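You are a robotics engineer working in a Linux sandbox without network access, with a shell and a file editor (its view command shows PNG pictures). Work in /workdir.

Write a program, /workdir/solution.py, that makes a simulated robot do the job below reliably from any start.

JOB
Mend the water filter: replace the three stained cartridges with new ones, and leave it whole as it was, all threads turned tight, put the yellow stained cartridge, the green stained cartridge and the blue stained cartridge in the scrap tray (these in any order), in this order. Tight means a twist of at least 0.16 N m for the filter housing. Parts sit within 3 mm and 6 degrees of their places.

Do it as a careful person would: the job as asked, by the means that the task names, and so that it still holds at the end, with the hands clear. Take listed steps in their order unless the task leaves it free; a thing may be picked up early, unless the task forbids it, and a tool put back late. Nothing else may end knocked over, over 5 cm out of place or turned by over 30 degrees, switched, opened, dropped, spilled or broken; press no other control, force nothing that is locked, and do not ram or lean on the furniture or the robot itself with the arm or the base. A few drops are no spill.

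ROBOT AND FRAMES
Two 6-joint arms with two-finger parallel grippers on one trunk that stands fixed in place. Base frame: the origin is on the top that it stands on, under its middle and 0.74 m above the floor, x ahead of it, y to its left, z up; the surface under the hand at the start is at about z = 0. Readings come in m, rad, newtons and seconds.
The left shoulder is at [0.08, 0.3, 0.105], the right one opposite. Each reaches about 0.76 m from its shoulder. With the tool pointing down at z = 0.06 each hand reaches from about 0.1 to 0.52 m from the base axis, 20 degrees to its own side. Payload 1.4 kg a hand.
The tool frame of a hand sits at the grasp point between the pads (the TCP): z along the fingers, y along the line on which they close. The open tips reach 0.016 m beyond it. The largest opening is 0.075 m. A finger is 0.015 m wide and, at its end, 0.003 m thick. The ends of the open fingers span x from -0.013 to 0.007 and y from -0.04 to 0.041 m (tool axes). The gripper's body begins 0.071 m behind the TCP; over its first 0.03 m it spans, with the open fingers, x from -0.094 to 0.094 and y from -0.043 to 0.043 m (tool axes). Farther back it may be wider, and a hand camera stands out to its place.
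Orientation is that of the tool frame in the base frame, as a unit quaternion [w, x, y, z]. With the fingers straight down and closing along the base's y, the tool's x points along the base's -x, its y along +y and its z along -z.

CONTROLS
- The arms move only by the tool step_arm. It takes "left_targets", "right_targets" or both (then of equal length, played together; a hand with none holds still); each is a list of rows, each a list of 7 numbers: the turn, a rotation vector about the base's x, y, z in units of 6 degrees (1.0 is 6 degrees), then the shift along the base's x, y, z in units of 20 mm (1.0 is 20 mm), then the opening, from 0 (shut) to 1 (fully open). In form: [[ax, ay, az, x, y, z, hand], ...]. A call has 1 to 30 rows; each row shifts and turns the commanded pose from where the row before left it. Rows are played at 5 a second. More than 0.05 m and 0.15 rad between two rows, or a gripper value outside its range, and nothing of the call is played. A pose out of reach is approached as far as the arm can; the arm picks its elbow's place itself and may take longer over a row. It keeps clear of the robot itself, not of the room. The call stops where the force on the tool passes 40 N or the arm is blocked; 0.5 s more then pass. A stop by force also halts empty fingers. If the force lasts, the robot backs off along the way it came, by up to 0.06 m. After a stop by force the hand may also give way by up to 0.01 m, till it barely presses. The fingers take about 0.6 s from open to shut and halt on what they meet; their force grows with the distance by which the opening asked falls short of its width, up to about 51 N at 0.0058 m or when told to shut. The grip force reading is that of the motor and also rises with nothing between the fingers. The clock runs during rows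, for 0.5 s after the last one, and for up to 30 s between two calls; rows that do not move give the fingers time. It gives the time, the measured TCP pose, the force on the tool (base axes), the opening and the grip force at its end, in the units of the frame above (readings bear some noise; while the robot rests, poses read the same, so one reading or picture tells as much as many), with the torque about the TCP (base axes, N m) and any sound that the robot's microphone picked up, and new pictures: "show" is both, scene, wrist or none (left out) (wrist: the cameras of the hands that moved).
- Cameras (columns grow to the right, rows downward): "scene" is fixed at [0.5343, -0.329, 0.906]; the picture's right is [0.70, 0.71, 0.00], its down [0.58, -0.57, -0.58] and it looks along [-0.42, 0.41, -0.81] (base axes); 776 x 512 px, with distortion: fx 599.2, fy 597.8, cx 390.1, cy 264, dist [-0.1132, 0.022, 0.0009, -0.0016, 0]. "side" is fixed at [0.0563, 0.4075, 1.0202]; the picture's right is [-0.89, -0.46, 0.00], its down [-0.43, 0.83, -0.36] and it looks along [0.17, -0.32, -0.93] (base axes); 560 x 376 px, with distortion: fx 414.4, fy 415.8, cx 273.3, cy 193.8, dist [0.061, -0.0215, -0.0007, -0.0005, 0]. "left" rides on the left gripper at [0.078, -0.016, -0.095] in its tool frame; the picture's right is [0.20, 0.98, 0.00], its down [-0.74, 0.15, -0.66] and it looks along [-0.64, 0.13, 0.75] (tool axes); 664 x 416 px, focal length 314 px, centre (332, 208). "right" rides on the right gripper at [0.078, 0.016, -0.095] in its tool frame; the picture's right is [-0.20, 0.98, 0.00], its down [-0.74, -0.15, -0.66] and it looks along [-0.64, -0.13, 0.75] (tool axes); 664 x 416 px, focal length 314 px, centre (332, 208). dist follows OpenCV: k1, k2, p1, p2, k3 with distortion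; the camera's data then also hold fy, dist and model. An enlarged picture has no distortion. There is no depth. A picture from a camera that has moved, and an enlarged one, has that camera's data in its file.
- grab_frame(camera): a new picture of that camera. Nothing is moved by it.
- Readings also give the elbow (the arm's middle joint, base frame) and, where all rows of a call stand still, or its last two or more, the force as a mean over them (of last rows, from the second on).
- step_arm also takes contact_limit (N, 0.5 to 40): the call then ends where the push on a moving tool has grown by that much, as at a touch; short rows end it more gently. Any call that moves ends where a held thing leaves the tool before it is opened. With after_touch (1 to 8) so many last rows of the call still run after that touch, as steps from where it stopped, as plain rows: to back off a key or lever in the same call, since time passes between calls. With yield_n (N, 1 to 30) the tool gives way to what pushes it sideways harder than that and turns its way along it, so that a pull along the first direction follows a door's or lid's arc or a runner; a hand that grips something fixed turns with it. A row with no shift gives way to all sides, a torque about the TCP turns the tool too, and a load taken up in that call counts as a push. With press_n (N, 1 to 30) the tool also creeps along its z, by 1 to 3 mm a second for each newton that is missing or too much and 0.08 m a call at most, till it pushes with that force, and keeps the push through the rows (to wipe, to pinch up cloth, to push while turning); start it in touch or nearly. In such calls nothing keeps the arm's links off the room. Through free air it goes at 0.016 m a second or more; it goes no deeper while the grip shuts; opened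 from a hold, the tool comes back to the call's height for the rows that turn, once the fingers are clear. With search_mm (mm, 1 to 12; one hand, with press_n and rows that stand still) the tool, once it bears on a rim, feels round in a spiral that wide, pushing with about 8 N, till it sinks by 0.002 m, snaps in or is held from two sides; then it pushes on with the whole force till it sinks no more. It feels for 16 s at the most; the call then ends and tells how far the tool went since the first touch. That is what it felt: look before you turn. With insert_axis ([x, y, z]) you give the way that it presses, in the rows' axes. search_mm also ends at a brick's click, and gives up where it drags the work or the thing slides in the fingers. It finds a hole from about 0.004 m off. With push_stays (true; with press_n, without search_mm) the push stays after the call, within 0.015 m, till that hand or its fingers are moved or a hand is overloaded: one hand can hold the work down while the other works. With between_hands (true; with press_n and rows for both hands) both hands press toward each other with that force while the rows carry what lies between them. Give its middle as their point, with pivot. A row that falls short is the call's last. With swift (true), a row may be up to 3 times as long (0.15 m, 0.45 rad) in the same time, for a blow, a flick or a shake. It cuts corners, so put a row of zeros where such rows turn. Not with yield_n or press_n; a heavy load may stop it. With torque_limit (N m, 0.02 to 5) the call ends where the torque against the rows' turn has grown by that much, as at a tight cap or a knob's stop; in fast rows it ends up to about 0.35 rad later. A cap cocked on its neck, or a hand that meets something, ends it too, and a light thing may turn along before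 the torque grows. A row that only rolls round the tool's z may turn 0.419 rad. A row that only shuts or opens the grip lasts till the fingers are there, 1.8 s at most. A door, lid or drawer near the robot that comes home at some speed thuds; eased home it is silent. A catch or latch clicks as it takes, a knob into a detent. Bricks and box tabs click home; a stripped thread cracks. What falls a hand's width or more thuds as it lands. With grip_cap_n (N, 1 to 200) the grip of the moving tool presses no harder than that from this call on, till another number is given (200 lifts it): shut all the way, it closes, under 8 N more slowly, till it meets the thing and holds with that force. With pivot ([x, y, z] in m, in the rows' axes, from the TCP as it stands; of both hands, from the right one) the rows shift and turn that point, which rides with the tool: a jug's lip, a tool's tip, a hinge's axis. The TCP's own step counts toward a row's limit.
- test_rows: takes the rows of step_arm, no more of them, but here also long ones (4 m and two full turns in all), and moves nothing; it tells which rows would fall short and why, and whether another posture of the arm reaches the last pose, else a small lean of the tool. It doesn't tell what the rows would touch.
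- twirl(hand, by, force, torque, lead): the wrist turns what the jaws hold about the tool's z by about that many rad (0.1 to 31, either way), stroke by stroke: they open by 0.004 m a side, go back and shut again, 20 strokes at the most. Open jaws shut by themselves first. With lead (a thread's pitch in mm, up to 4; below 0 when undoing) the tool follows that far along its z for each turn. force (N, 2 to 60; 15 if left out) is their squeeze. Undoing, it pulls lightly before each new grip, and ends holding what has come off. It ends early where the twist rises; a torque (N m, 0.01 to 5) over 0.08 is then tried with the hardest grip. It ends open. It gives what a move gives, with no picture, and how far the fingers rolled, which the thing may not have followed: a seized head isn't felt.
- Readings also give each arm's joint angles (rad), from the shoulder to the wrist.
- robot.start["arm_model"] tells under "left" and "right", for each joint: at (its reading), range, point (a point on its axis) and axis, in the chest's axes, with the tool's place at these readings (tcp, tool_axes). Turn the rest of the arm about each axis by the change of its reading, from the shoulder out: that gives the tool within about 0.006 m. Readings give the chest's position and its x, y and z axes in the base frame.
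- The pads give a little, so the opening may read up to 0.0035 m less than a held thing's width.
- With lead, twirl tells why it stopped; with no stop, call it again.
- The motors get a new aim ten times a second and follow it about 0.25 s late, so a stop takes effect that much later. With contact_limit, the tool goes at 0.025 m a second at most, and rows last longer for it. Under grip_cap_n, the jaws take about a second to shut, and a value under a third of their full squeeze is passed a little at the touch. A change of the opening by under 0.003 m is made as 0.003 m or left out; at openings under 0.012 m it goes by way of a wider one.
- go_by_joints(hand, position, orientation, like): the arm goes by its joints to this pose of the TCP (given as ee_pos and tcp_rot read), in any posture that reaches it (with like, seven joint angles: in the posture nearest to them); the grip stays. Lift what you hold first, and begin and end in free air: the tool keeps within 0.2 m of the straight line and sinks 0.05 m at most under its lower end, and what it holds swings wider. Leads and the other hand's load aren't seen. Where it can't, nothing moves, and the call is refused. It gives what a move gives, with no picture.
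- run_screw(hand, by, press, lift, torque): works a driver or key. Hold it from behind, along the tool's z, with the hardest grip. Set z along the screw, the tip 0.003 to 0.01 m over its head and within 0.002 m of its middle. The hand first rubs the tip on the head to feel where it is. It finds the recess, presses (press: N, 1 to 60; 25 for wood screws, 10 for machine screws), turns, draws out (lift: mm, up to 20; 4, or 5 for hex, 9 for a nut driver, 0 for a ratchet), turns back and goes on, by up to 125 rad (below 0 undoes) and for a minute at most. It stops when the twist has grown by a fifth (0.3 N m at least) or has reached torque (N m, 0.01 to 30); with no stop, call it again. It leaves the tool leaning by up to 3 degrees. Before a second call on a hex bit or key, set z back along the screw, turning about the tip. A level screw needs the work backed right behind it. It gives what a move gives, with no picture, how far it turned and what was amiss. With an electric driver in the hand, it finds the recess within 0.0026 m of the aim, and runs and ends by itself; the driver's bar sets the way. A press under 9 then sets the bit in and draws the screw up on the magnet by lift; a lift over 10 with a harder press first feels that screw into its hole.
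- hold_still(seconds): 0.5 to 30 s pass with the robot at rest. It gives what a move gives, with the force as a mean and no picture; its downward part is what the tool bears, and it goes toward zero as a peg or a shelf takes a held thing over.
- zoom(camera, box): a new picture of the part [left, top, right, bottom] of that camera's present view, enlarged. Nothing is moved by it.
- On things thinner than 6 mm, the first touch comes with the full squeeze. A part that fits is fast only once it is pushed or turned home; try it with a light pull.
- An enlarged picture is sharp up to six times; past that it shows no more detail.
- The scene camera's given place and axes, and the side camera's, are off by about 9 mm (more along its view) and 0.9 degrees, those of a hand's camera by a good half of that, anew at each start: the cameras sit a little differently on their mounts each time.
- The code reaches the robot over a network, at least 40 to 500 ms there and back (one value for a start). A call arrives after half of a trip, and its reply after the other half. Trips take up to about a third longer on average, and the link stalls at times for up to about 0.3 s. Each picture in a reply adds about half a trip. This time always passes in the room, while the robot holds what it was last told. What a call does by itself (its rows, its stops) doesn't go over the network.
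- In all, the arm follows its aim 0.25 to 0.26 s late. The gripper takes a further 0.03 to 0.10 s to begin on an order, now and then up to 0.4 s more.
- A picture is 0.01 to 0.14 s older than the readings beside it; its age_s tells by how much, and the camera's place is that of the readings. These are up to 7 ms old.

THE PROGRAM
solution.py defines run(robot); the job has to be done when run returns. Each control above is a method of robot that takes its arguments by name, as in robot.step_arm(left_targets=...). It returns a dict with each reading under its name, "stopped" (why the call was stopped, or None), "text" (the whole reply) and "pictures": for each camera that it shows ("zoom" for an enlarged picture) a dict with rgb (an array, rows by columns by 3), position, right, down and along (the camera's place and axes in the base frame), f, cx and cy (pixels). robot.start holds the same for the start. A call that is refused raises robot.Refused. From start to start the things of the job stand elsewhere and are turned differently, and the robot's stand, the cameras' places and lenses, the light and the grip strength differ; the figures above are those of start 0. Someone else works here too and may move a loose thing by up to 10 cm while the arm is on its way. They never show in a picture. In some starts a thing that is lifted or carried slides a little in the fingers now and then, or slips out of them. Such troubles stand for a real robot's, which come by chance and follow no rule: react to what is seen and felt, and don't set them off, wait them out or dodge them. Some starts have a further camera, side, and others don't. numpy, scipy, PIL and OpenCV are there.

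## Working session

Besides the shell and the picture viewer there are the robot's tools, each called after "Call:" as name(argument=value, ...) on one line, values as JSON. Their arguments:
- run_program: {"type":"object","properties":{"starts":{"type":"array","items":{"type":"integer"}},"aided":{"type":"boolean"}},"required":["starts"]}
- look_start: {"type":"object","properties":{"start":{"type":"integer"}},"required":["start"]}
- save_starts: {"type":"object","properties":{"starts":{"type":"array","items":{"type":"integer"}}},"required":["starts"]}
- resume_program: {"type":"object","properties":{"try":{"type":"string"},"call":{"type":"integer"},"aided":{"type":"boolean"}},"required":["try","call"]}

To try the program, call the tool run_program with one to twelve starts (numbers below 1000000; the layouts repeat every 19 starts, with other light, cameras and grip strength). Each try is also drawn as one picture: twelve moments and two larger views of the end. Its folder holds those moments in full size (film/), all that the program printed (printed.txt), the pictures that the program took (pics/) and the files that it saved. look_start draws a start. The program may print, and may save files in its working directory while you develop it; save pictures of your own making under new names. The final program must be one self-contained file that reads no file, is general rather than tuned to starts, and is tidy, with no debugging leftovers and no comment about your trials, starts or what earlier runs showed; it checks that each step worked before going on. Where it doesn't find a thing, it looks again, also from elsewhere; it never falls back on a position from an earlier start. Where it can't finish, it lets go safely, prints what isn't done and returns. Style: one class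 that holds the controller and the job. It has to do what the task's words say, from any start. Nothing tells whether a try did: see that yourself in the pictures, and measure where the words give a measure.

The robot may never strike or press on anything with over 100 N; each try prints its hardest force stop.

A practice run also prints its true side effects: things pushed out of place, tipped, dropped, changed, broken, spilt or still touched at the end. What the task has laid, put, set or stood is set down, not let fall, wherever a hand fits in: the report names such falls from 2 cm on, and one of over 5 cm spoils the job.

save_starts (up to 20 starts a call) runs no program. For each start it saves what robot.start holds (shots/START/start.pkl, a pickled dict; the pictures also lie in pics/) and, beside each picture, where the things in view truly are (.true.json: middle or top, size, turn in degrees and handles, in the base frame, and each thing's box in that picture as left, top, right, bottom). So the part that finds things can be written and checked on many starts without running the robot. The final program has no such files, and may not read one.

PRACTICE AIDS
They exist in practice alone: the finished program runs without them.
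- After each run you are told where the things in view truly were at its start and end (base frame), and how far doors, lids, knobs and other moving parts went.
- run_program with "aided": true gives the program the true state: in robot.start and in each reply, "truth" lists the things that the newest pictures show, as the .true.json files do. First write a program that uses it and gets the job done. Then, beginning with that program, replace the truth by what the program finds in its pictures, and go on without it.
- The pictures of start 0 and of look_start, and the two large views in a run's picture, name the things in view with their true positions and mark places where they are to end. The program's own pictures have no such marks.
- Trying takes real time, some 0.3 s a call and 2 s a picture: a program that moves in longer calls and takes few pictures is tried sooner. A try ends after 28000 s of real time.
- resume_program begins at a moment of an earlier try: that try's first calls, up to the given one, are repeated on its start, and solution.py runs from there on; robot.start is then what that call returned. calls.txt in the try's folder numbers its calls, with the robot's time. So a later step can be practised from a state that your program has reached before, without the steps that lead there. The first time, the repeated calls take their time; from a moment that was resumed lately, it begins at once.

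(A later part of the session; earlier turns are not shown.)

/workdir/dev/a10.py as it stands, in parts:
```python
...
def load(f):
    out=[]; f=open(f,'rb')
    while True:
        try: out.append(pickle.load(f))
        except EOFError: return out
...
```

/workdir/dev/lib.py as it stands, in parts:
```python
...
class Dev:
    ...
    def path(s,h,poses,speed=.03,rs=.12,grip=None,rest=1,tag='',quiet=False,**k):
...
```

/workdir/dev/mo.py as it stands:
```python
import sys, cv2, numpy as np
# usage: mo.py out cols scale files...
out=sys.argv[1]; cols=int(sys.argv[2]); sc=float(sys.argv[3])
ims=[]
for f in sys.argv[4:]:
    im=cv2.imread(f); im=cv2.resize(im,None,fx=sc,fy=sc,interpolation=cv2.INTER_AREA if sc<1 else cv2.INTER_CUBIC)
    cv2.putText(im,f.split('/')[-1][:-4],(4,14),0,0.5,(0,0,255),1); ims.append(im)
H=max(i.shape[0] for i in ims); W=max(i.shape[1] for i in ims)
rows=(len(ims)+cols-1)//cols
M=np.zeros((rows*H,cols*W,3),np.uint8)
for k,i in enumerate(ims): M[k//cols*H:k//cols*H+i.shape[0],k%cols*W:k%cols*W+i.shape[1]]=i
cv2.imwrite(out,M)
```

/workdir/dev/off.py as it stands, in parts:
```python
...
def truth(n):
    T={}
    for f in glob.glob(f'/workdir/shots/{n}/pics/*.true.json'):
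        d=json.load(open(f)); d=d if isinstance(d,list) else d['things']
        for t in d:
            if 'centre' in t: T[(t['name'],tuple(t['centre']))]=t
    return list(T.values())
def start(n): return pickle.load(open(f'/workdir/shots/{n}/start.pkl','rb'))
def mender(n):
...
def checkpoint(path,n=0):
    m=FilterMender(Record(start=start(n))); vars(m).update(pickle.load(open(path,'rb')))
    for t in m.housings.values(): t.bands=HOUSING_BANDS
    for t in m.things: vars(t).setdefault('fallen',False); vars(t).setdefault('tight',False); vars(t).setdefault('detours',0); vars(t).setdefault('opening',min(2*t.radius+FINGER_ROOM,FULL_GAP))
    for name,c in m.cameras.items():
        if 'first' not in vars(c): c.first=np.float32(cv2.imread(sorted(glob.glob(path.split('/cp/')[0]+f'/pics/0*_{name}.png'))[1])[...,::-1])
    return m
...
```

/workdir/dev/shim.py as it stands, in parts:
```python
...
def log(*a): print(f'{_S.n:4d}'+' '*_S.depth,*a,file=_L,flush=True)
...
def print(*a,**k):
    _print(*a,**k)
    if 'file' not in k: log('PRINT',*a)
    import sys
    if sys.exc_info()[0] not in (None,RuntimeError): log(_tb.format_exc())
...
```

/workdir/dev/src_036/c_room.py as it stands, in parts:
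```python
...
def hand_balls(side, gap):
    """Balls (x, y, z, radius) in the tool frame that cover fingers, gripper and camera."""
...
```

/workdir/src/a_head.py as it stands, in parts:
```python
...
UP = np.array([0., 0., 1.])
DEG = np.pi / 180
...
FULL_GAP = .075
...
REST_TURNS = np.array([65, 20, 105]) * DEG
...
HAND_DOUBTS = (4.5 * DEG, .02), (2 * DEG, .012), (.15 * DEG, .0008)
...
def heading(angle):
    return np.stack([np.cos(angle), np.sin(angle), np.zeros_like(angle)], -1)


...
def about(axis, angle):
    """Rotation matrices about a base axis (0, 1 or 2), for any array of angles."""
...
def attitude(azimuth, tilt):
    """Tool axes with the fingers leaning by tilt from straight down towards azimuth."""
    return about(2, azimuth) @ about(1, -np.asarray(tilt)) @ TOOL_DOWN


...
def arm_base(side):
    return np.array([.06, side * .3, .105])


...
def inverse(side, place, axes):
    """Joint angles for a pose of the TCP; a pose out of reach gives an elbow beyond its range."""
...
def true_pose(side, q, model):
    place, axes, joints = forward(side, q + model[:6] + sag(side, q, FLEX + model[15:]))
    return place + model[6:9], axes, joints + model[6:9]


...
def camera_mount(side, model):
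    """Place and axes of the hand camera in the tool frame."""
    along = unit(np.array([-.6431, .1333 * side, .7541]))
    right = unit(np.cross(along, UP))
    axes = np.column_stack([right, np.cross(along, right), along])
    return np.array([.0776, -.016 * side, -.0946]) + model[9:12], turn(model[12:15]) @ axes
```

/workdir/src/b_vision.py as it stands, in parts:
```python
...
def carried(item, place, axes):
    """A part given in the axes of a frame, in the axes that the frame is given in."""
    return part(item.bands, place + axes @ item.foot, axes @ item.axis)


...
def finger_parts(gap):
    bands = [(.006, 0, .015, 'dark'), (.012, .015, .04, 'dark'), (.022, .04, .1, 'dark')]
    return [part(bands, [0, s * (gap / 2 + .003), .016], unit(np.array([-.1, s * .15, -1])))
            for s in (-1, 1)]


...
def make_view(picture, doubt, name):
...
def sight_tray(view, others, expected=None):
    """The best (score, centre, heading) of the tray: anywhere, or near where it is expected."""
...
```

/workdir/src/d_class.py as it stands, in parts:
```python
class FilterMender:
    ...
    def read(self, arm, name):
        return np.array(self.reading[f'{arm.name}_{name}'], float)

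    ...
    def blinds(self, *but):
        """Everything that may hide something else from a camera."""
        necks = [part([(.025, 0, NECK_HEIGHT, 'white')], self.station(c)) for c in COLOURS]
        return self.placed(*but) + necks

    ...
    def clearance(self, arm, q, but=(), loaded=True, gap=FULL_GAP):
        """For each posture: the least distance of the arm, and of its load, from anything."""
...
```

```bash
cd /workdir; python - <<'E'
exec(open('/workdir/dev/off.py').read())
import os
print({(start(n)['pictures'][a]['f'],start(n)['pictures'][a]['rgb'].shape) for n in map(int,os.listdir('shots')) for a in ('left','right')})
E
grep -n "tray\|clr" runs/036_start52/log.txt | sed -n 1,40p | cut -c1-200; ls runs/036_start52/pics | grep png | sort -n | sed -n 14,34p | tr '\n' ' '; cat dev/t_tray.py
```

```text
{(313.8, (416, 664, 3))}
6:   5  travel l [156.6 507.2 226.1] az 65 tilt 24 e=[-0.9 -0.7 -0.2] clr 83
7:   6  travel r [ 156.6 -507.2  226.1] az -65 tilt 24 e=[ 0.7 -0.9 -0.4] clr 83
14:  11  travel l [252.2 129.2 178.1] az -53 tilt 28 e=[ 1.1  2.4 -0.2] clr 60
17:  13  travel l [140.   79.9 181.7] az -13 tilt 31 e=[-0.6  1.3 -2.3] clr 41
20:  16  travel l [341.3 184.8 173.3] az -80 tilt 30 e=[ 2.6  1.4 -0.1] clr 72
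23:  18  travel l [197.8  46.9 201.2] az -46 tilt 14 e=[-1.8  0.3  1.1] clr 58
26:  20  travel l [165.4 120.3 186.1] az -39 tilt 34 e=[-1.1  1.8 -0.7] clr 71
29:  22  travel l [207.4 123.1 186.3] az -92 tilt 32 e=[ 0.8  0.8 -1.6] clr 72
34:  24  travel l [153.4 517.5 232.1] az 64 tilt 27 e=[ 0.1  2.  -0.7] clr 89
35:  26  travel r [ 158.9 -115.   240.4] az 62 tilt 30 e=[-4.4  3.5 -0.3] clr 56
38:  28  travel r [199.4 -43.7 210.5] az 32 tilt 21 e=[-2.7  0.2 -1.1] clr 43
41:  30  travel r [ 231.6 -110.8  218.9] az 89 tilt 28 e=[ 0.3  0.5 -1.4] clr 41
44:  32  travel r [ 218.1 -101.4  208.2] az 68 tilt 34 e=[ 0.6 -1.   1.1] clr 42
47:  34  travel r [231.5 -45.7 225.7] az 69 tilt 17 e=[ 0.3 -0.2  0.7] clr 59
50:  36  travel r [209.1 -48.7 209.5] az 50 tilt 15 e=[ 0.6  0.7 -2.2] clr 42
54:  37 > find_tray
55:  39  travel r [ 150.7 -498.3  227.3] az -66 tilt 24 e=[-0.4  0.8  0.2] clr -12
56:  41  travel l [347.7 201.7 151.8] az -28 tilt 21 e=[-0.8  1.5  0.5] clr 56
57:  42  = tray False [436. 180.   0.] 81 [[0.431, 0.226, 0.02]]
58:  43  travel l [329.  302.8 151.4] az -50 tilt 32 e=[ 0.7 -0.7 -2.5] clr 102
59:  44  = tray False [436. 180.   0.] 81 [[0.431, 0.226, 0.02]]
60:  45  travel l [326.7 189.5 145.7] az 3 tilt 28 e=[-1.2 -0.4  0. ] clr 40
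61:  46  = tray False [436. 180.   0.] 81 [[0.431, 0.226, 0.02]]
62:  46 PRINT Setback: the scrap tray is not where it was.
65:  47 > find_tray
66:  48  travel l [153.4 517.5 232.1] az 64 tilt 27 e=[1.3 0.6 0.6] clr 89
67:  50  travel l [351.7 287.8 151.4] az -29 tilt 33 e=[ 0.2  0.8 -0.7] clr 100
68:  51  = tray False [436. 180.   0.] 81 [[0.431, 0.226, 0.02]]
69:  52  travel l [341.8 193.4 156.6] az -21 tilt 24 e=[-1.1 -0.5 -0.5] clr 47
70:  53  = tray False [436. 180.   0.] 81 [[0.431, 0.226, 0.02]]
71:  54  travel l [357.8 170.  155.6] az -23 tilt 7 e=[-1.1  1.2  0.9] clr 24
72:  55  = tray False [436. 180.   0.] 81 [[0.431, 0.226, 0.02]]
73:  55 PRINT Setback: the scrap tray is not where it was.
76:  56 > find_tray
77:  57  travel l [153.4 517.5 232.1] az 64 tilt 27 e=[-0.1 -0.5  0.6] clr 89
78:  59  travel l [345.3 240.5 141. ] az -29 tilt 33 e=[ 1.   0.4 -1.6] clr 87
79:  60  = tray False [436. 180.   0.] 81 [[0.431, 0.226, 0.02]]
80:  61  travel l [337.8 179.4 154.9] az -20 tilt 23 e=[ 0.9 -0.3  0.2] clr 33
81:  62  = tray False [436. 180.   0.] 81 [[0.431, 0.226, 0.02]]
82:  63  travel l [356.6 184.6 166.6] az -33 tilt 7 e=[-1.5 -0.3  2.4] clr 42
030_left.png 036_right.png 038_right.png 041_right.png 043_right.png 046_right.png 048_right.png 052_scene.png 055_left.png 057_left.png 060_left.png 064_scene.png 066_left.png 069_left.png 071_left.png 075_scene.png 077_left.png 080_left.png 082_left.png 086_scene.png 088_left.png exec(open('/workdir/dev/off.py').read())
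import re
ims=[]
for run,calls in (('033_start32',(1033,1039,1045,1047,1053,1055)),('033_start37',(809,815,821,827,833,835))):
    cps=sorted(int(p.split('/')[-1][:-4]) for p in glob.glob(f'/workdir/runs/{run}/cp/*.pkl'))
    for c in calls:
        m=checkpoint(f'/workdir/runs/{run}/cp/{max(k for k in cps if k<c)}.pkl')
        v,parts,*_=replay(f'/workdir/runs/{run}/fits/{c:04d}_0.pkl')
        v.blinds=v.blinds+parts
        sc,ce,an=sight_tray(v,m.blinds(),m.tray)
        im=cv2.cvtColor(np.uint8(v.rgb),cv2.COLOR_RGB2BGR)
        for (cc,aa,col) in ((m.tray.centre,m.tray.angle,(255,255,0)),(ce,an,(255,0,255))):
            pts=cc+np.array([[1,1],[1,-1],[-1,-1],[-1,1],[1,1]])*TRAY_HALF@about(2,aa)[:,:2].T+TRAY_RIM*UP
            P=np.vstack([np.linspace(a,b,30) for a,b in zip(pts,pts[1:])])
            for p in project(v,P):
                if abs(p).max()<3000: cv2.circle(im,(int(p[0]),int(p[1])),2,col,-1)
        cv2.putText(im,f'{run[-2:]} {c} {sc:.2f}',(5,400),0,.8,(0,255,255),2)
        print(run,c,m.tray.centre*1e3,m.tray.angle/DEG,sc,ce*1e3,an/DEG)
        ims.append(cv2.resize(im,None,fx=.75,fy=.75,interpolation=cv2.INTER_AREA))
cv2.imwrite('/tmp/m.png',np.vstack([np.hstack(ims[i:i+3]) for i in range(0,12,3)]))
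```

```bash
cd /workdir; python dev/mo.py /tmp/m.png 2 1 runs/036_start52/pics/{052_scene,055_left,057_left,060_left}.png; sed -n 155,240p src/d_class.py
```

```text
        """Everything that may hide something else from a camera."""
        necks = [part([(.025, 0, NECK_HEIGHT, 'white')], self.station(c)) for c in COLOURS]
        return self.placed(*but) + necks

    def robot_base(self):
        return np.mean([arm.model[6:9] for arm in self.arms], 0) * [1, 1, 0]

    def solids(self, *but):
        """Everything that stands on the table; the leaflet leans behind the filter."""
        base = self.robot_base()
        found = [column(base, .05, .12), column(base, .025, 1)]
        found += [column(base + arm_base(arm.side) * [1, 1, 0], .05, .16) for arm in self.arms]
        found += [column(t.foot, t.radius, t.length, t.axis) for t in self.placed(*but)]
        if self.centre is not None:
            axes, origin = about(2, self.row), self.centre * [1, 1, 0]
            found += [solid(origin + axes @ centre, half, radius, axes @ about(0, lean))
                      for centre, half, radius, lean in FILTER_SOLIDS]
        if self.tray:
            axes = about(2, self.tray.angle)
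            for i, sign in product((0, 1), (-1, 1)):
                centre = self.tray.centre + sign * TRAY_HALF[i] * axes[:, i] + TRAY_RIM / 2 * UP
                half = np.r_[np.where(np.arange(2) == i, .002, TRAY_HALF), TRAY_RIM / 2]
                found.append(solid(centre, half, 0, axes))
        return found

    def clearance(self, arm, q, but=(), loaded=True, gap=FULL_GAP):
        """For each posture: the least distance of the arm, and of its load, from anything."""
        place, axes, joints = true_pose(arm.side, q, arm.model)
        balls = hand_balls(arm.side, gap)
        if arm.load and loaded:
            balls = np.vstack([balls, load_balls(arm.grasp)])
        points = place[..., None, :] + balls[:, :3] @ np.swapaxes(axes, -1, -2)
        other = self.robot_base() + arm_base(-arm.side) * [1, 1, 0]
        solids = self.solids(*but) + [column(other, .1, .5)]
        upper, offset = joints[..., 1:2, :] - joints[..., :1, :], points - joints[..., :1, :]
        along = np.clip((offset * upper).sum(-1) / (upper * upper).sum(-1), 0, 1)
        girth = .04 + .021 * ramp(along, .3, .12)
        upper_arm = np.linalg.norm(offset - along[..., None] * upper, axis=-1) - girth
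        table = points[..., 2] + .008 * (np.arange(len(balls)) < 2)
        nearest = np.min([distance(points, solids), table, upper_arm], 0)
        forearm = distance(forearm_points(arm.side, q, joints), solids) - .045
        return np.minimum((nearest - balls[:, 3]).min(-1), forearm.min(-1))

    # ------------------------------------------------------------ travelling

    def route(self, arm, goal):
        """Joint angles of start, two waypoints and goal of a short way that keeps clear."""
        start = self.angles(arm)
        ends = self.clearance(arm, np.array([start, goal]))
        t = np.linspace(0, 3, 37)[:, None]
        blend = np.maximum(1 - np.abs(t - np.arange(4)), 0)
        mean = start + np.outer([.25, .75], goal - start)
        spread, best = np.outer([1, 1], [.2, .2, .25, .25, .15, .15]), None
        for count in (1, 60, 50, 50, 40, 40):
            noise = self.random.normal(size=(count, 2, 6)) + self.random.normal(size=(count, 1, 6))
            noise[0] = 0
            routes = np.concatenate([np.tile(start, (count, 1, 1)), mean + .7 * spread * noise,
                                     np.tile(goal, (count, 1, 1))], 1)
            q = blend @ routes
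            steps = np.linalg.norm(np.diff(q, axis=1), axis=-1)
            gone = np.cumsum(steps, 1)
            wanted = np.minimum(np.minimum(ends[0] + .04 * gone, ends[1] + .04 * (gone[:, -1:] - gone)),
                                .025)
            lack = np.maximum(wanted - self.clearance(arm, q[:, 1:]) - .002, 0).max(1)
            limit = np.minimum(joint_margin(routes[:, 1:3]).min(1) - .05, 0)
            cost = gone[:, -1] + 150 * lack - 30 * limit
            order = np.argsort(cost)
            if best is None or cost[order[0]] < best[0]:
                best = cost[order[0]], lack[order[0]], routes[order[0]]
            if count == 1 and best[1] == 0:
                return np.array([start, goal])
            if count > 1:
                mean, spread = best[2][1:3], .7 * spread
        if best[1] > .012:
            raise RuntimeError(f'the {arm.name} arm finds no clear way')
        return best[2]

    def travel(self, arm, goal):
        route = self.route(arm, goal)
        gone = np.r_[0, np.cumsum(np.abs(np.diff(route, axis=0)).max(1) + 1e-6)]
        t = gone[-1] * eased(int(gone[-1] / .075) + 2)
        self.drive(arm, np.column_stack([np.interp(t, gone, angles) for angles in route.T]))
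        if arm.load and not self.holds(arm, arm.load):
            raise RuntimeError(f'{arm.load.name} slipped out of the fingers')
        if np.linalg.norm(self.pose(arm)[0] - true_pose(arm.side, goal, arm.model)[0]) > .024:
            raise RuntimeError(f'the {arm.name} arm met something on its way')
```

View /tmp/m.png

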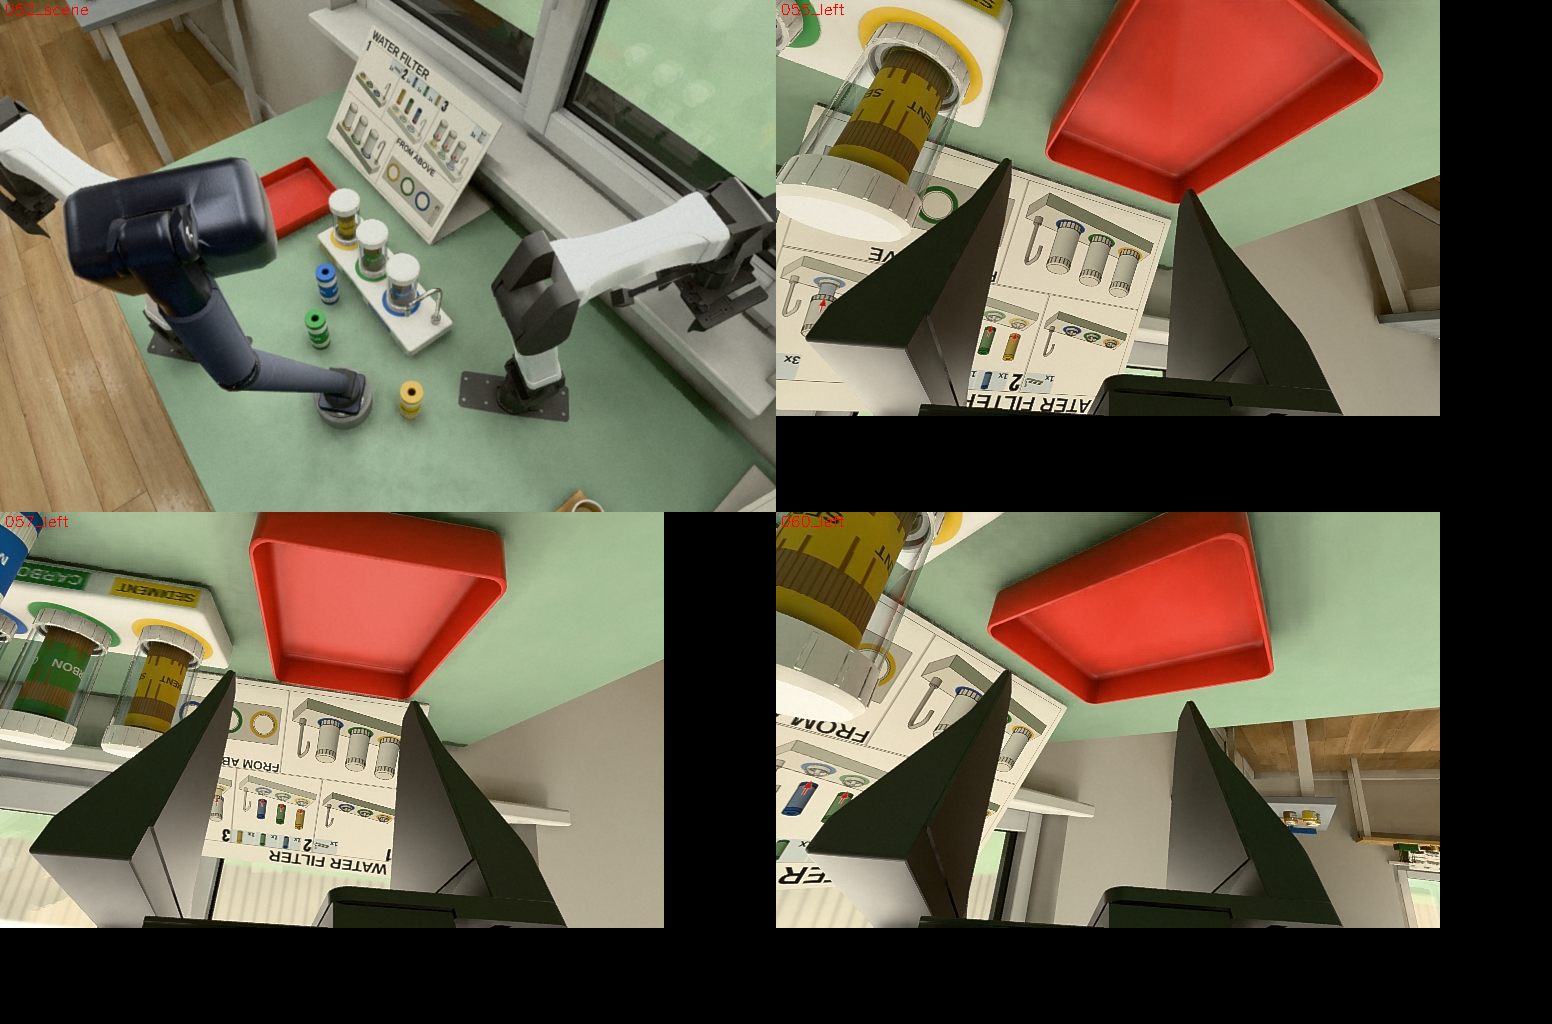

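```bash
cd /workdir; cat > dev/t_rest.py <<'E'
exec(open('/workdir/dev/off.py').read())
for n in range(19):
    m=mender(n); out=[]
    for arm in m.arms:
        for outward in REST_TURNS:
            az=arm.side*outward; place=arm_base(arm.side)+.23*heading(az)+.125*UP
            q=inverse(arm.side,place,attitude(az,25*DEG)); p,ax,_=true_pose(arm.side,q,arm.model)
            b=hand_balls(arm.side,FULL_GAP); pts=p+b[:,:3]@ax.T
            loc=(pts-m.centre)@about(2,m.row)
            out.append(f'{(loc[:,1]-b[:,3]).min()*1e3:5.0f}/{m.clearance(arm,q[None])[0]*1e3:4.0f}')
    print(n,(m.centre*1e3).round(),round(m.row/DEG),*out)
E
python dev/t_rest.py; python - <<'E'
exec(open('/workdir/dev/off.py').read())
for t in truth(14): print(t['name'],t['centre'],t.get('size'),t.get('yaw'))
E
```

```text
0 [345.  92.  34.] 90   110/  83    -4/  83   274/  83   110/  83    -4/  83   274/  83
1 [395.  92.  34.] 90   160/  83    46/  83   324/  83   160/  83    46/  83   324/  83
2 [395.  92.  34.] 90   160/  83    46/  83   324/  83   160/  83    46/  83   324/  83
3 [345.  42.  34.] 90   110/  83    -4/  83   274/  83   110/  83    -4/  83   274/  83
4 [345.  42.  34.] 90   110/  83    -4/  83   274/  83   110/  83    -4/  83   274/  83
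5 [395.  92.  34.] 90   160/  83    46/  83   324/  83   160/  83    46/  83   324/  83
6 [395.  92.  34.] 90   160/  83    46/  83   324/  83   160/  83    46/  83   324/  83
7 [395. 192.  34.] 90   160/  83    46/  83   324/  83   160/  83    46/  83   324/  83
8 [345.  -8.  34.] 90   110/  83    -4/  83   274/  83   110/  83    -4/  83   274/  83
9 [395.  92.  34.] 90   160/  83    46/  83   324/  83   160/  83    46/  83   324/  83
10 [345. -58.  34.] 90   107/  83    -6/  83   271/  83   113/  83    -2/  83   276/  83
11 [395.  92.  34.] 90   160/  83    46/  83   324/  83   160/  83    46/  83   324/  83
12 [345.  42.  34.] 90   110/  83    -4/  83   274/  83   110/  83    -4/  83   274/  83
13 [345.  -8.  34.] 90   110/  83    -4/  83   274/  83   110/  83    -4/  83   274/  83
14 [274.  -2.  34.] 45   366/  83   191/  83   435/  83  -350/  -8  -344/  83  -256/ -38
15 [395.  92.  34.] 90   160/  83    46/  83   324/  83   160/  83    46/  83   324/  83
16 [345. -58.  34.] 90   110/  83    -4/  83   274/  83   110/  83    -4/  83   274/  83
17 [395.  92.  34.] 90   160/  83    46/  83   324/  83   160/  83    46/  83   324/  83
18 [295.  42.  34.] 90    60/  83   -54/  83   224/  83    60/  83   -54/  83   224/  83
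filter cartridge [0.006, -0.116, 0.048] [0.036, 0.036, 0.095] 17.0
filter cartridge [0.109, 0.07, 0.048] [0.036, 0.036, 0.095] 139.0
filter cartridge [0.208, 0.075, 0.048] [0.036, 0.036, 0.095] -64.0
filter housing [0.341, 0.065, 0.093] [0.058, 0.058, 0.118] -135.0
filter housing [0.274, -0.002, 0.093] [0.058, 0.058, 0.118] -135.0
filter housing [0.206, -0.069, 0.093] [0.058, 0.058, 0.118] -135.0
stained cartridge [0.341, 0.065, 0.082] [0.036, 0.036, 0.095] -135.0
stained cartridge [0.274, -0.002, 0.082] [0.036, 0.036, 0.095] -135.0
stained cartridge [0.206, -0.069, 0.082] [0.036, 0.036, 0.095] -135.0
scrap tray [0.431, 0.226, 0.02] [0.16, 0.2, 0.04] -135.0
filter base [0.255, -0.021, 0.085] [0.33, 0.105, 0.17] -135.0
leaflet [0.583, -0.024, 0.133] [0.42, 0.193, 0.265] -135.0
```

```bash
cd /workdir; cat dev/shim.py | head -120; cat runs/036_start52/pics/055_left.json; sed -n 36,48p runs/036_start52/calls.txt | cut -c1-150
```

```text
# ======== dev shim
import pickle as _pk, time as _tm, os as _os, json as _js, traceback as _tb
np.set_printoptions(precision=1,suppress=True,linewidth=220)
_L=open('log.txt','w'); _S=Record(n=0,depth=0,truth={},m=None,t0=_tm.time(),pic='')
def log(*a): print(f'{_S.n:4d}'+' '*_S.depth,*a,file=_L,flush=True)
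def _short(x):
    if isinstance(x,Record):
        return getattr(x,'name',None) or (f'part{x.foot*1e3}' if hasattr(x,'foot') else 'rec')
    if isinstance(x,(float,np.floating)): return f'{x:.2f}'
    if isinstance(x,(np.ndarray,list,dict)): return '.'
    if isinstance(x,tuple): return '('+','.join(map(_short,x))+')'
    return str(x)
def _tr(thing):
    nm='filter housing' if thing.bands is HOUSING_BANDS else 'stained cartridge' if 'stained' in thing.name else 'filter cartridge'
    T=_S.truth.get(nm)
    if not T or thing.foot is None: return ''
    c=middle(thing); t=min(T,key=lambda t:np.linalg.norm(np.array(t['centre'])-c))
    return f" TRUE {np.array(t['centre'])*1e3} tilt {t['tilt']} yaw {t['yaw']} d={(c-t['centre'])*1e3}"
def _wrap(name,post=None,pre=True):
    f=getattr(FilterMender,name)
    def g(s,*a,**k):
        if pre: log('>',name,*map(_short,a))
        _S.depth+=1
        try: r=f(s,*a,**k)
        finally: _S.depth-=1
        if post: post(s,r,*a,**k)
        return r
    setattr(FilterMender,name,g)
def _call(s,control,**k):
    _S.n+=1; r=_call0(s,control,**k)
    if r.get('truth'):
        new={}
        for t in r['truth']: new.setdefault(t['name'],[]).append(t)
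        _S.truth.update(new)
    extra=[l for l in r['text'].split('\n') if l and not l.startswith(('t:','left_','right_','chest','left joints allow','right joints allow','truth'))]
    if (extra and control not in('zoom','grab_frame')) or r['stopped']: log('!!',control,r['stopped'],str(extra)[:200])
    return r
_call0=FilterMender.call; FilterMender.call=_call
_fit0=fit
def fit(view,parts,freedom,others=(),wide=False,*a,**k):
    r=_fit0(view,parts,freedom,others,wide,*a,**k)
    log(f'fit n{len(parts)} w{int(wide)} edges {r.edges} share {r.share:.2f} score {r.score:.2f} d={(r.parts[0].foot-parts[0].foot)*1e3} cam {(r.view.eye-view.eye)*1e3} {turn_vector(r.view.axes@view.axes.T)/DEG}')
    if _CFG.get('draw',1):
        im=cv2.cvtColor(np.uint8(view.rgb),cv2.COLOR_RGB2BGR); v=r.view
        for it in r.parts:
            for e in outlines(v.eye,it):
                hid=hidden(e[0],v.eye,[*r.parts,*others,*v.blinds])
                for p,h in zip(project(v,e[0]),hid):
                    if abs(p).max()<3000: cv2.circle(im,(int(p[0]*8),int(p[1]*8)),8,(90,90,90) if h else (255,0,255),-1,cv2.LINE_AA,3)
        _os.makedirs('fits',exist_ok=True); _S.k=getattr(_S,'k',0)+1 if getattr(_S,'kn',0)==_S.n else 0; _S.kn=_S.n
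        cv2.imwrite(f'fits/{_S.n:04d}_{_S.k}.jpg',im)
        vv={kk:vv for kk,vv in vars(view).items() if kk not in('maps','rgb')}; vv['png']=cv2.imencode('.png',np.uint8(view.rgb))[1] if not _S.k else None
        _pk.dump((vv,parts,freedom,others,wide,a,k),open(f'fits/{_S.n:04d}_{_S.k}.pkl','wb'))
    return r
def _st(s,arm): return f"F={s.read(arm,'contact_force')} M={s.read(arm,'moment')*100} gap={s.read(arm,'finger_gap')*1e3:.1f} gf={s.read(arm,'finger_force'):.0f}"
def _p_line(s,r,arm,place,axes,*a,**k):
    p,R=s.pose(arm); pt=arm.grasp.foot if arm.load else np.zeros(3)
    log(f"line {arm.name[0]} {place*1e3} e={(p-place+(R-axes)@pt)*1e3} er={turn_vector(R@axes.T)/DEG} {_st(s,arm)}")
def _p_travel(s,r,arm,goal):
    p,R=s.pose(arm); g,G,_=true_pose(arm.side,goal,arm.model)
    log(f"travel {arm.name[0]} {g*1e3} az {np.arctan2(G[1,2],G[0,2])/DEG:.0f} tilt {np.arccos(-G[2,2])/DEG:.0f} e={(p-g)*1e3} clr {s.clearance(arm,goal[None])[0]*1e3:.0f}")
    if np.linalg.norm(p-g)>.02:
        with np.printoptions(precision=2): log('FAR',_st(s,arm),'q',s.motors(arm),'cmd',arm.command,'route',_S.route.tolist(),s.reading['text'][-300:])
_wrap('route',lambda s,r,*a:setattr(_S,'route',r.round(2)),0)
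def _p_thing(s,r,view,thing,*a):
    if r: log(f"= {thing.name} {thing.site} seated {thing.seated} foot {thing.foot*1e3} tilt {np.arccos(min(thing.axis[2],1))/DEG:.1f} hd {np.arctan2(thing.axis[1],thing.axis[0])/DEG:.0f}"+(f" off {(thing.foot-s.station(thing.colour))*1e3}" if thing.site=='station' else '')+_tr(thing))
def _p_load(s,r,arm,view):
    g=arm.grasp; c=carried(g,*s.pose(arm)); t=Record(**{**vars(arm.load),'foot':c.foot,'axis':c.axis})
    log(f"= load {r} grip {(g.foot+g.axis*arm.load.grip_height)*1e3} tilt {np.arctan2(-g.axis[0],-g.axis[2])/DEG:.1f} {g.axis[1]/DEG:.1f}"+_tr(t))
def _p_model(s,r,arm):
    z=arm.model; log('model',z[:6]/DEG,z[6:12]*1e3,z[12:15]/DEG,z[15:]*1e3,None if arm.tips is None else arm.tips.ravel()*314)
for _n in 'find_filter calibrate find_tray find_things unscrew tighten park transfer pick insert set_down seek free_hands wiggle release stand_up drag put_aside'.split(): _wrap(_n)
_wrap('line',_p_line,0); _wrap('approach',_p_line,0); _wrap('travel',_p_travel,0); _wrap('measure',_p_thing,0); _wrap('settle',lambda s,r,t,f:(log('findings',[(round(q,2),None if i is None else (middle(i)*1e3).round().tolist()) for q,i in f]),_p_thing(s,r,None,t)),0)
_wrap('measure_load',_p_load,0); _wrap('solve_model',_p_model,0)
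_wrap('measure_filter',lambda s,r,v,**k:log('= filter',r is not None,s.centre*1e3,f'{s.row/DEG:.1f}'),0)
_wrap('check',lambda s,r,arm,t:log('= check',r*1e3,_tr(t)),0)
_wrap('measure_tray',lambda s,r,v:log('= tray',r,s.tray.centre*1e3,f'{s.tray.angle/DEG:.0f}',[t['centre'] for t in _S.truth.get('scrap tray',[])]),0)
_wrap('line_up',lambda s,r,arm,*a:log('= lined up',(carried(arm.grasp,*s.pose(arm)).foot-r.foot)*1e3),0)
_wrap('plan',lambda s,r,*a,**k:log('= plan',_short(r)),0)
_wrap('stroke',lambda s,r,arm,*a:log('= stroke',r,_st(s,arm)),0); _wrap('meets_stop',lambda s,r,arm,*a:log('= stop',r,_st(s,arm)),0)
_wrap('correct_cameras',lambda s,r:log('= cameras',{n:(turn_vector(c.turn)/DEG).round(1).tolist() for n,c in s.cameras.items()}))
_wrap('grip',lambda s,r,arm,*a:log('= grip',_st(s,arm)),0)
def _next(s):
    step=_next0(s); _os.makedirs('cp',exist_ok=True)
    _pk.dump({k:v for k,v in vars(s).items() if k not in('robot','reading')},open(f'cp/{_S.n}.pkl','wb'))
    _S.steps=getattr(_S,'steps',0)+1
    log(f"---- t={s.reading['t']:.0f} real={_tm.time()-_S.t0:.0f} cpu={_tm.process_time():.0f}")
    return None if _S.steps>_CFG.get('steps',999) else step
_next0=FilterMender.next_step; FilterMender.next_step=_next
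_print=print
def print(*a,**k):
    _print(*a,**k)
    if 'file' not in k: log('PRINT',*a)
    import sys
    if sys.exc_info()[0] not in (None,RuntimeError): log(_tb.format_exc())
_run0=run
def run(robot):
    try:
        if _CFG.get('noside')==1 or _CFG.get('noside')==2 and int(robot.start['pictures']['scene']['rgb'].sum())%2: robot.start['pictures'].pop('side',None); log('NO SIDE')
        if not _CFG.get('resume'): return _run0(robot)
        def _t(p): return [float(l.split()[1]) for l in open(p.split('/cp/')[0]+'/calls.txt') if l.split()[0]==p.split('/')[-1][:-4]][0]
        _CFG['resume']=min(_CFG['resume'].split(','),key=lambda p:abs(_t(p)-robot.start['t'])); log(_CFG['resume'])
        m=FilterMender(robot); vars(m).update(_pk.load(open(_CFG['resume'],'rb'))); _S.n=int(_CFG['resume'].split('/')[-1][:-4])
        for t in m.housings.values(): t.bands=HOUSING_BANDS
        for t in m.things: vars(t).setdefault('fallen',False); vars(t).setdefault('tight',False); vars(t).setdefault('detours',0); vars(t).setdefault('opening',min(2*t.radius+FINGER_ROOM,FULL_GAP))
        import glob
        for name,c in m.cameras.items():
            if 'first' not in vars(c): c.first=np.float32(cv2.imread(sorted(glob.glob(_CFG['resume'].split('/cp/')[0]+f'/pics/0*_{name}.png'))[1])[...,::-1])
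        if _CFG.get('hook'): return exec(open(_CFG['hook']).read(),{**globals(),'m':m,'robot':robot})
        m.work()
    except Exception:
        log(_tb.format_exc()); _print('CRASH',_tb.format_exc()[-200:])
{"position": [0.2491, 0.2343, 0.2133], "right": [0.2937, 0.9534, -0.0693], "down": [0.4934, -0.0891, 0.8652], "along": [0.8188, -0.2882, -0.4966], "f": 313.8, "cx": 332.0, "cy": 208.0, "age_s": 0.115}36 80.7 s step_arm
37 80.8 s grab_frame
38 88.0 s step_arm
39 88.8 s step_arm
40 88.9 s grab_frame
41 94.3 s step_arm
42 94.4 s grab_frame
43 97.8 s step_arm
44 97.8 s grab_frame
45 102.9 s step_arm
46 103.0 s grab_frame
47 104.2 s step_arm
48 109.6 s step_arm
```

```bash
cd /workdir; cat >> dev/off.py <<'E'
def pic_of(run,call):
    import os
    cs=[int(l.split()[0]) for l in open(f'{run}/calls.txt') if l.split()[-1] in('grab_frame','zoom')]
    fs=sorted([f for f in glob.glob(f'{run}/pics/*.png') if not os.path.basename(f).startswith('000_')],key=lambda f:int(os.path.basename(f).split('_')[0]))
    return fs[cs.index(call)]
def cp_before(run,call):
    return checkpoint(f"{run}/cp/{max(k for k in (int(p.split('/')[-1][:-4]) for p in glob.glob(run+'/cp/*.pkl')) if k<call)}.pkl")
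def handview(run,call,m):
    f=pic_of(run,call); d=json.load(open(f[:-4]+'.json')); d['rgb']=cv2.imread(f)[...,::-1]
    arm=m.arms['right' in f.split('/')[-1]]; v=make_view(d,HAND_DOUBTS[2],arm.name)
    e,o=camera_mount(arm.side,np.zeros(18)); ax=v.axes@o.T; q=inverse(arm.side,v.eye-ax@e,ax)
    p,ax,_=true_pose(arm.side,q,arm.model); e,o=camera_mount(arm.side,arm.model); v.eye,v.axes=p+ax@e,ax@o
    v.blinds=[carried(i,p,ax) for i in finger_parts(FULL_GAP)]
    return v
E
cat > dev/t_tray2.py <<'E'
exec(open('/workdir/dev/off.py').read())
import re
for run in sorted(glob.glob('runs/036_*')):
    L=[l for l in open(run+'/log.txt') if '= tray' in l and int(l.split()[0])<80][:6]
    for l in L:
        c=int(l.split()[0]); m=cp_before(run,c); v=handview(run,c,m); t0=time.time()
        s,ce,an=sight_tray(v,m.blinds()); t=time.time()-t0
        print(run[-2:],l.strip()[:100],'| free',round(s,2),(ce*1e3).round(),round(an/DEG),f'{t:.1f}s')
E
python dev/t_tray2.py
```

```text
38 57  = tray True [283. 381.   0.] 0 [[0.295, 0.365, 0.02]] | free 1.0 [283. 381.   0.] 0 0.5s
39 41  = tray True [358. 372.   0.] -3 [[0.345, 0.365, 0.02]] | free 1.0 [358. 369.   0.] -3 0.5s
41 46  = tray True [298. 303.   0.] -3 [[0.295, 0.315, 0.02]] | free 1.0 [295. 306.   0.] -3 0.4s
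42 42  = tray True [292. 314.   0.] -3 [[0.295, 0.315, 0.02]] | free 1.0 [295. 315.   0.] -3 0.5s
44 42  = tray True [343. 360.   0.] 0 [[0.345, 0.365, 0.02]] | free 1.0 [340. 363.   0.] -3 0.5s
45 44  = tray True [343. 459.   0.] -3 [[0.345, 0.465, 0.02]] | free 1.0 [340. 456.   0.] -3 0.4s
48 42  = tray True [283. 219.   0.] 0 [[0.295, 0.215, 0.02]] | free 1.0 [280. 222.   0.] -3 0.3s
50 67  = tray True [295. 337.   0.] 0 [[0.295, 0.315, 0.02]] | free 1.0 [289. 333.   0.] 0 0.3s
51 67  = tray True [298. 246.   0.] 0 [[0.295, 0.265, 0.02]] | free 1.0 [295. 249.   0.] -3 0.3s
52 42  = tray False [436. 180.   0.] 81 [[0.431, 0.226, 0.02]] | free 1.0 [424. 231.   0.] 132 0.2s
52 44  = tray False [436. 180.   0.] 81 [[0.431, 0.226, 0.02]] | free 1.0 [424. 231.   0.] 135 0.3s
52 46  = tray False [436. 180.   0.] 81 [[0.431, 0.226, 0.02]] | free 1.0 [427. 228.   0.] 132 0.3s
52 51  = tray False [436. 180.   0.] 81 [[0.431, 0.226, 0.02]] | free 1.0 [427. 231.   0.] 132 0.3s
52 53  = tray False [436. 180.   0.] 81 [[0.431, 0.226, 0.02]] | free 1.0 [424. 234.   0.] 132 0.3s
52 55  = tray False [436. 180.   0.] 81 [[0.431, 0.226, 0.02]] | free 1.0 [424. 228.   0.] 132 0.3s
54 41  = tray True [317. 212.   0.] -3 [[0.295, 0.215, 0.02]] | free 1.0 [316. 210.   0.] -3 0.3s
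56 68  = tray True [262. 342.   0.] 0 [[0.245, 0.315, 0.02]] | free 1.0 [256. 342.   0.] 0 0.2s
```

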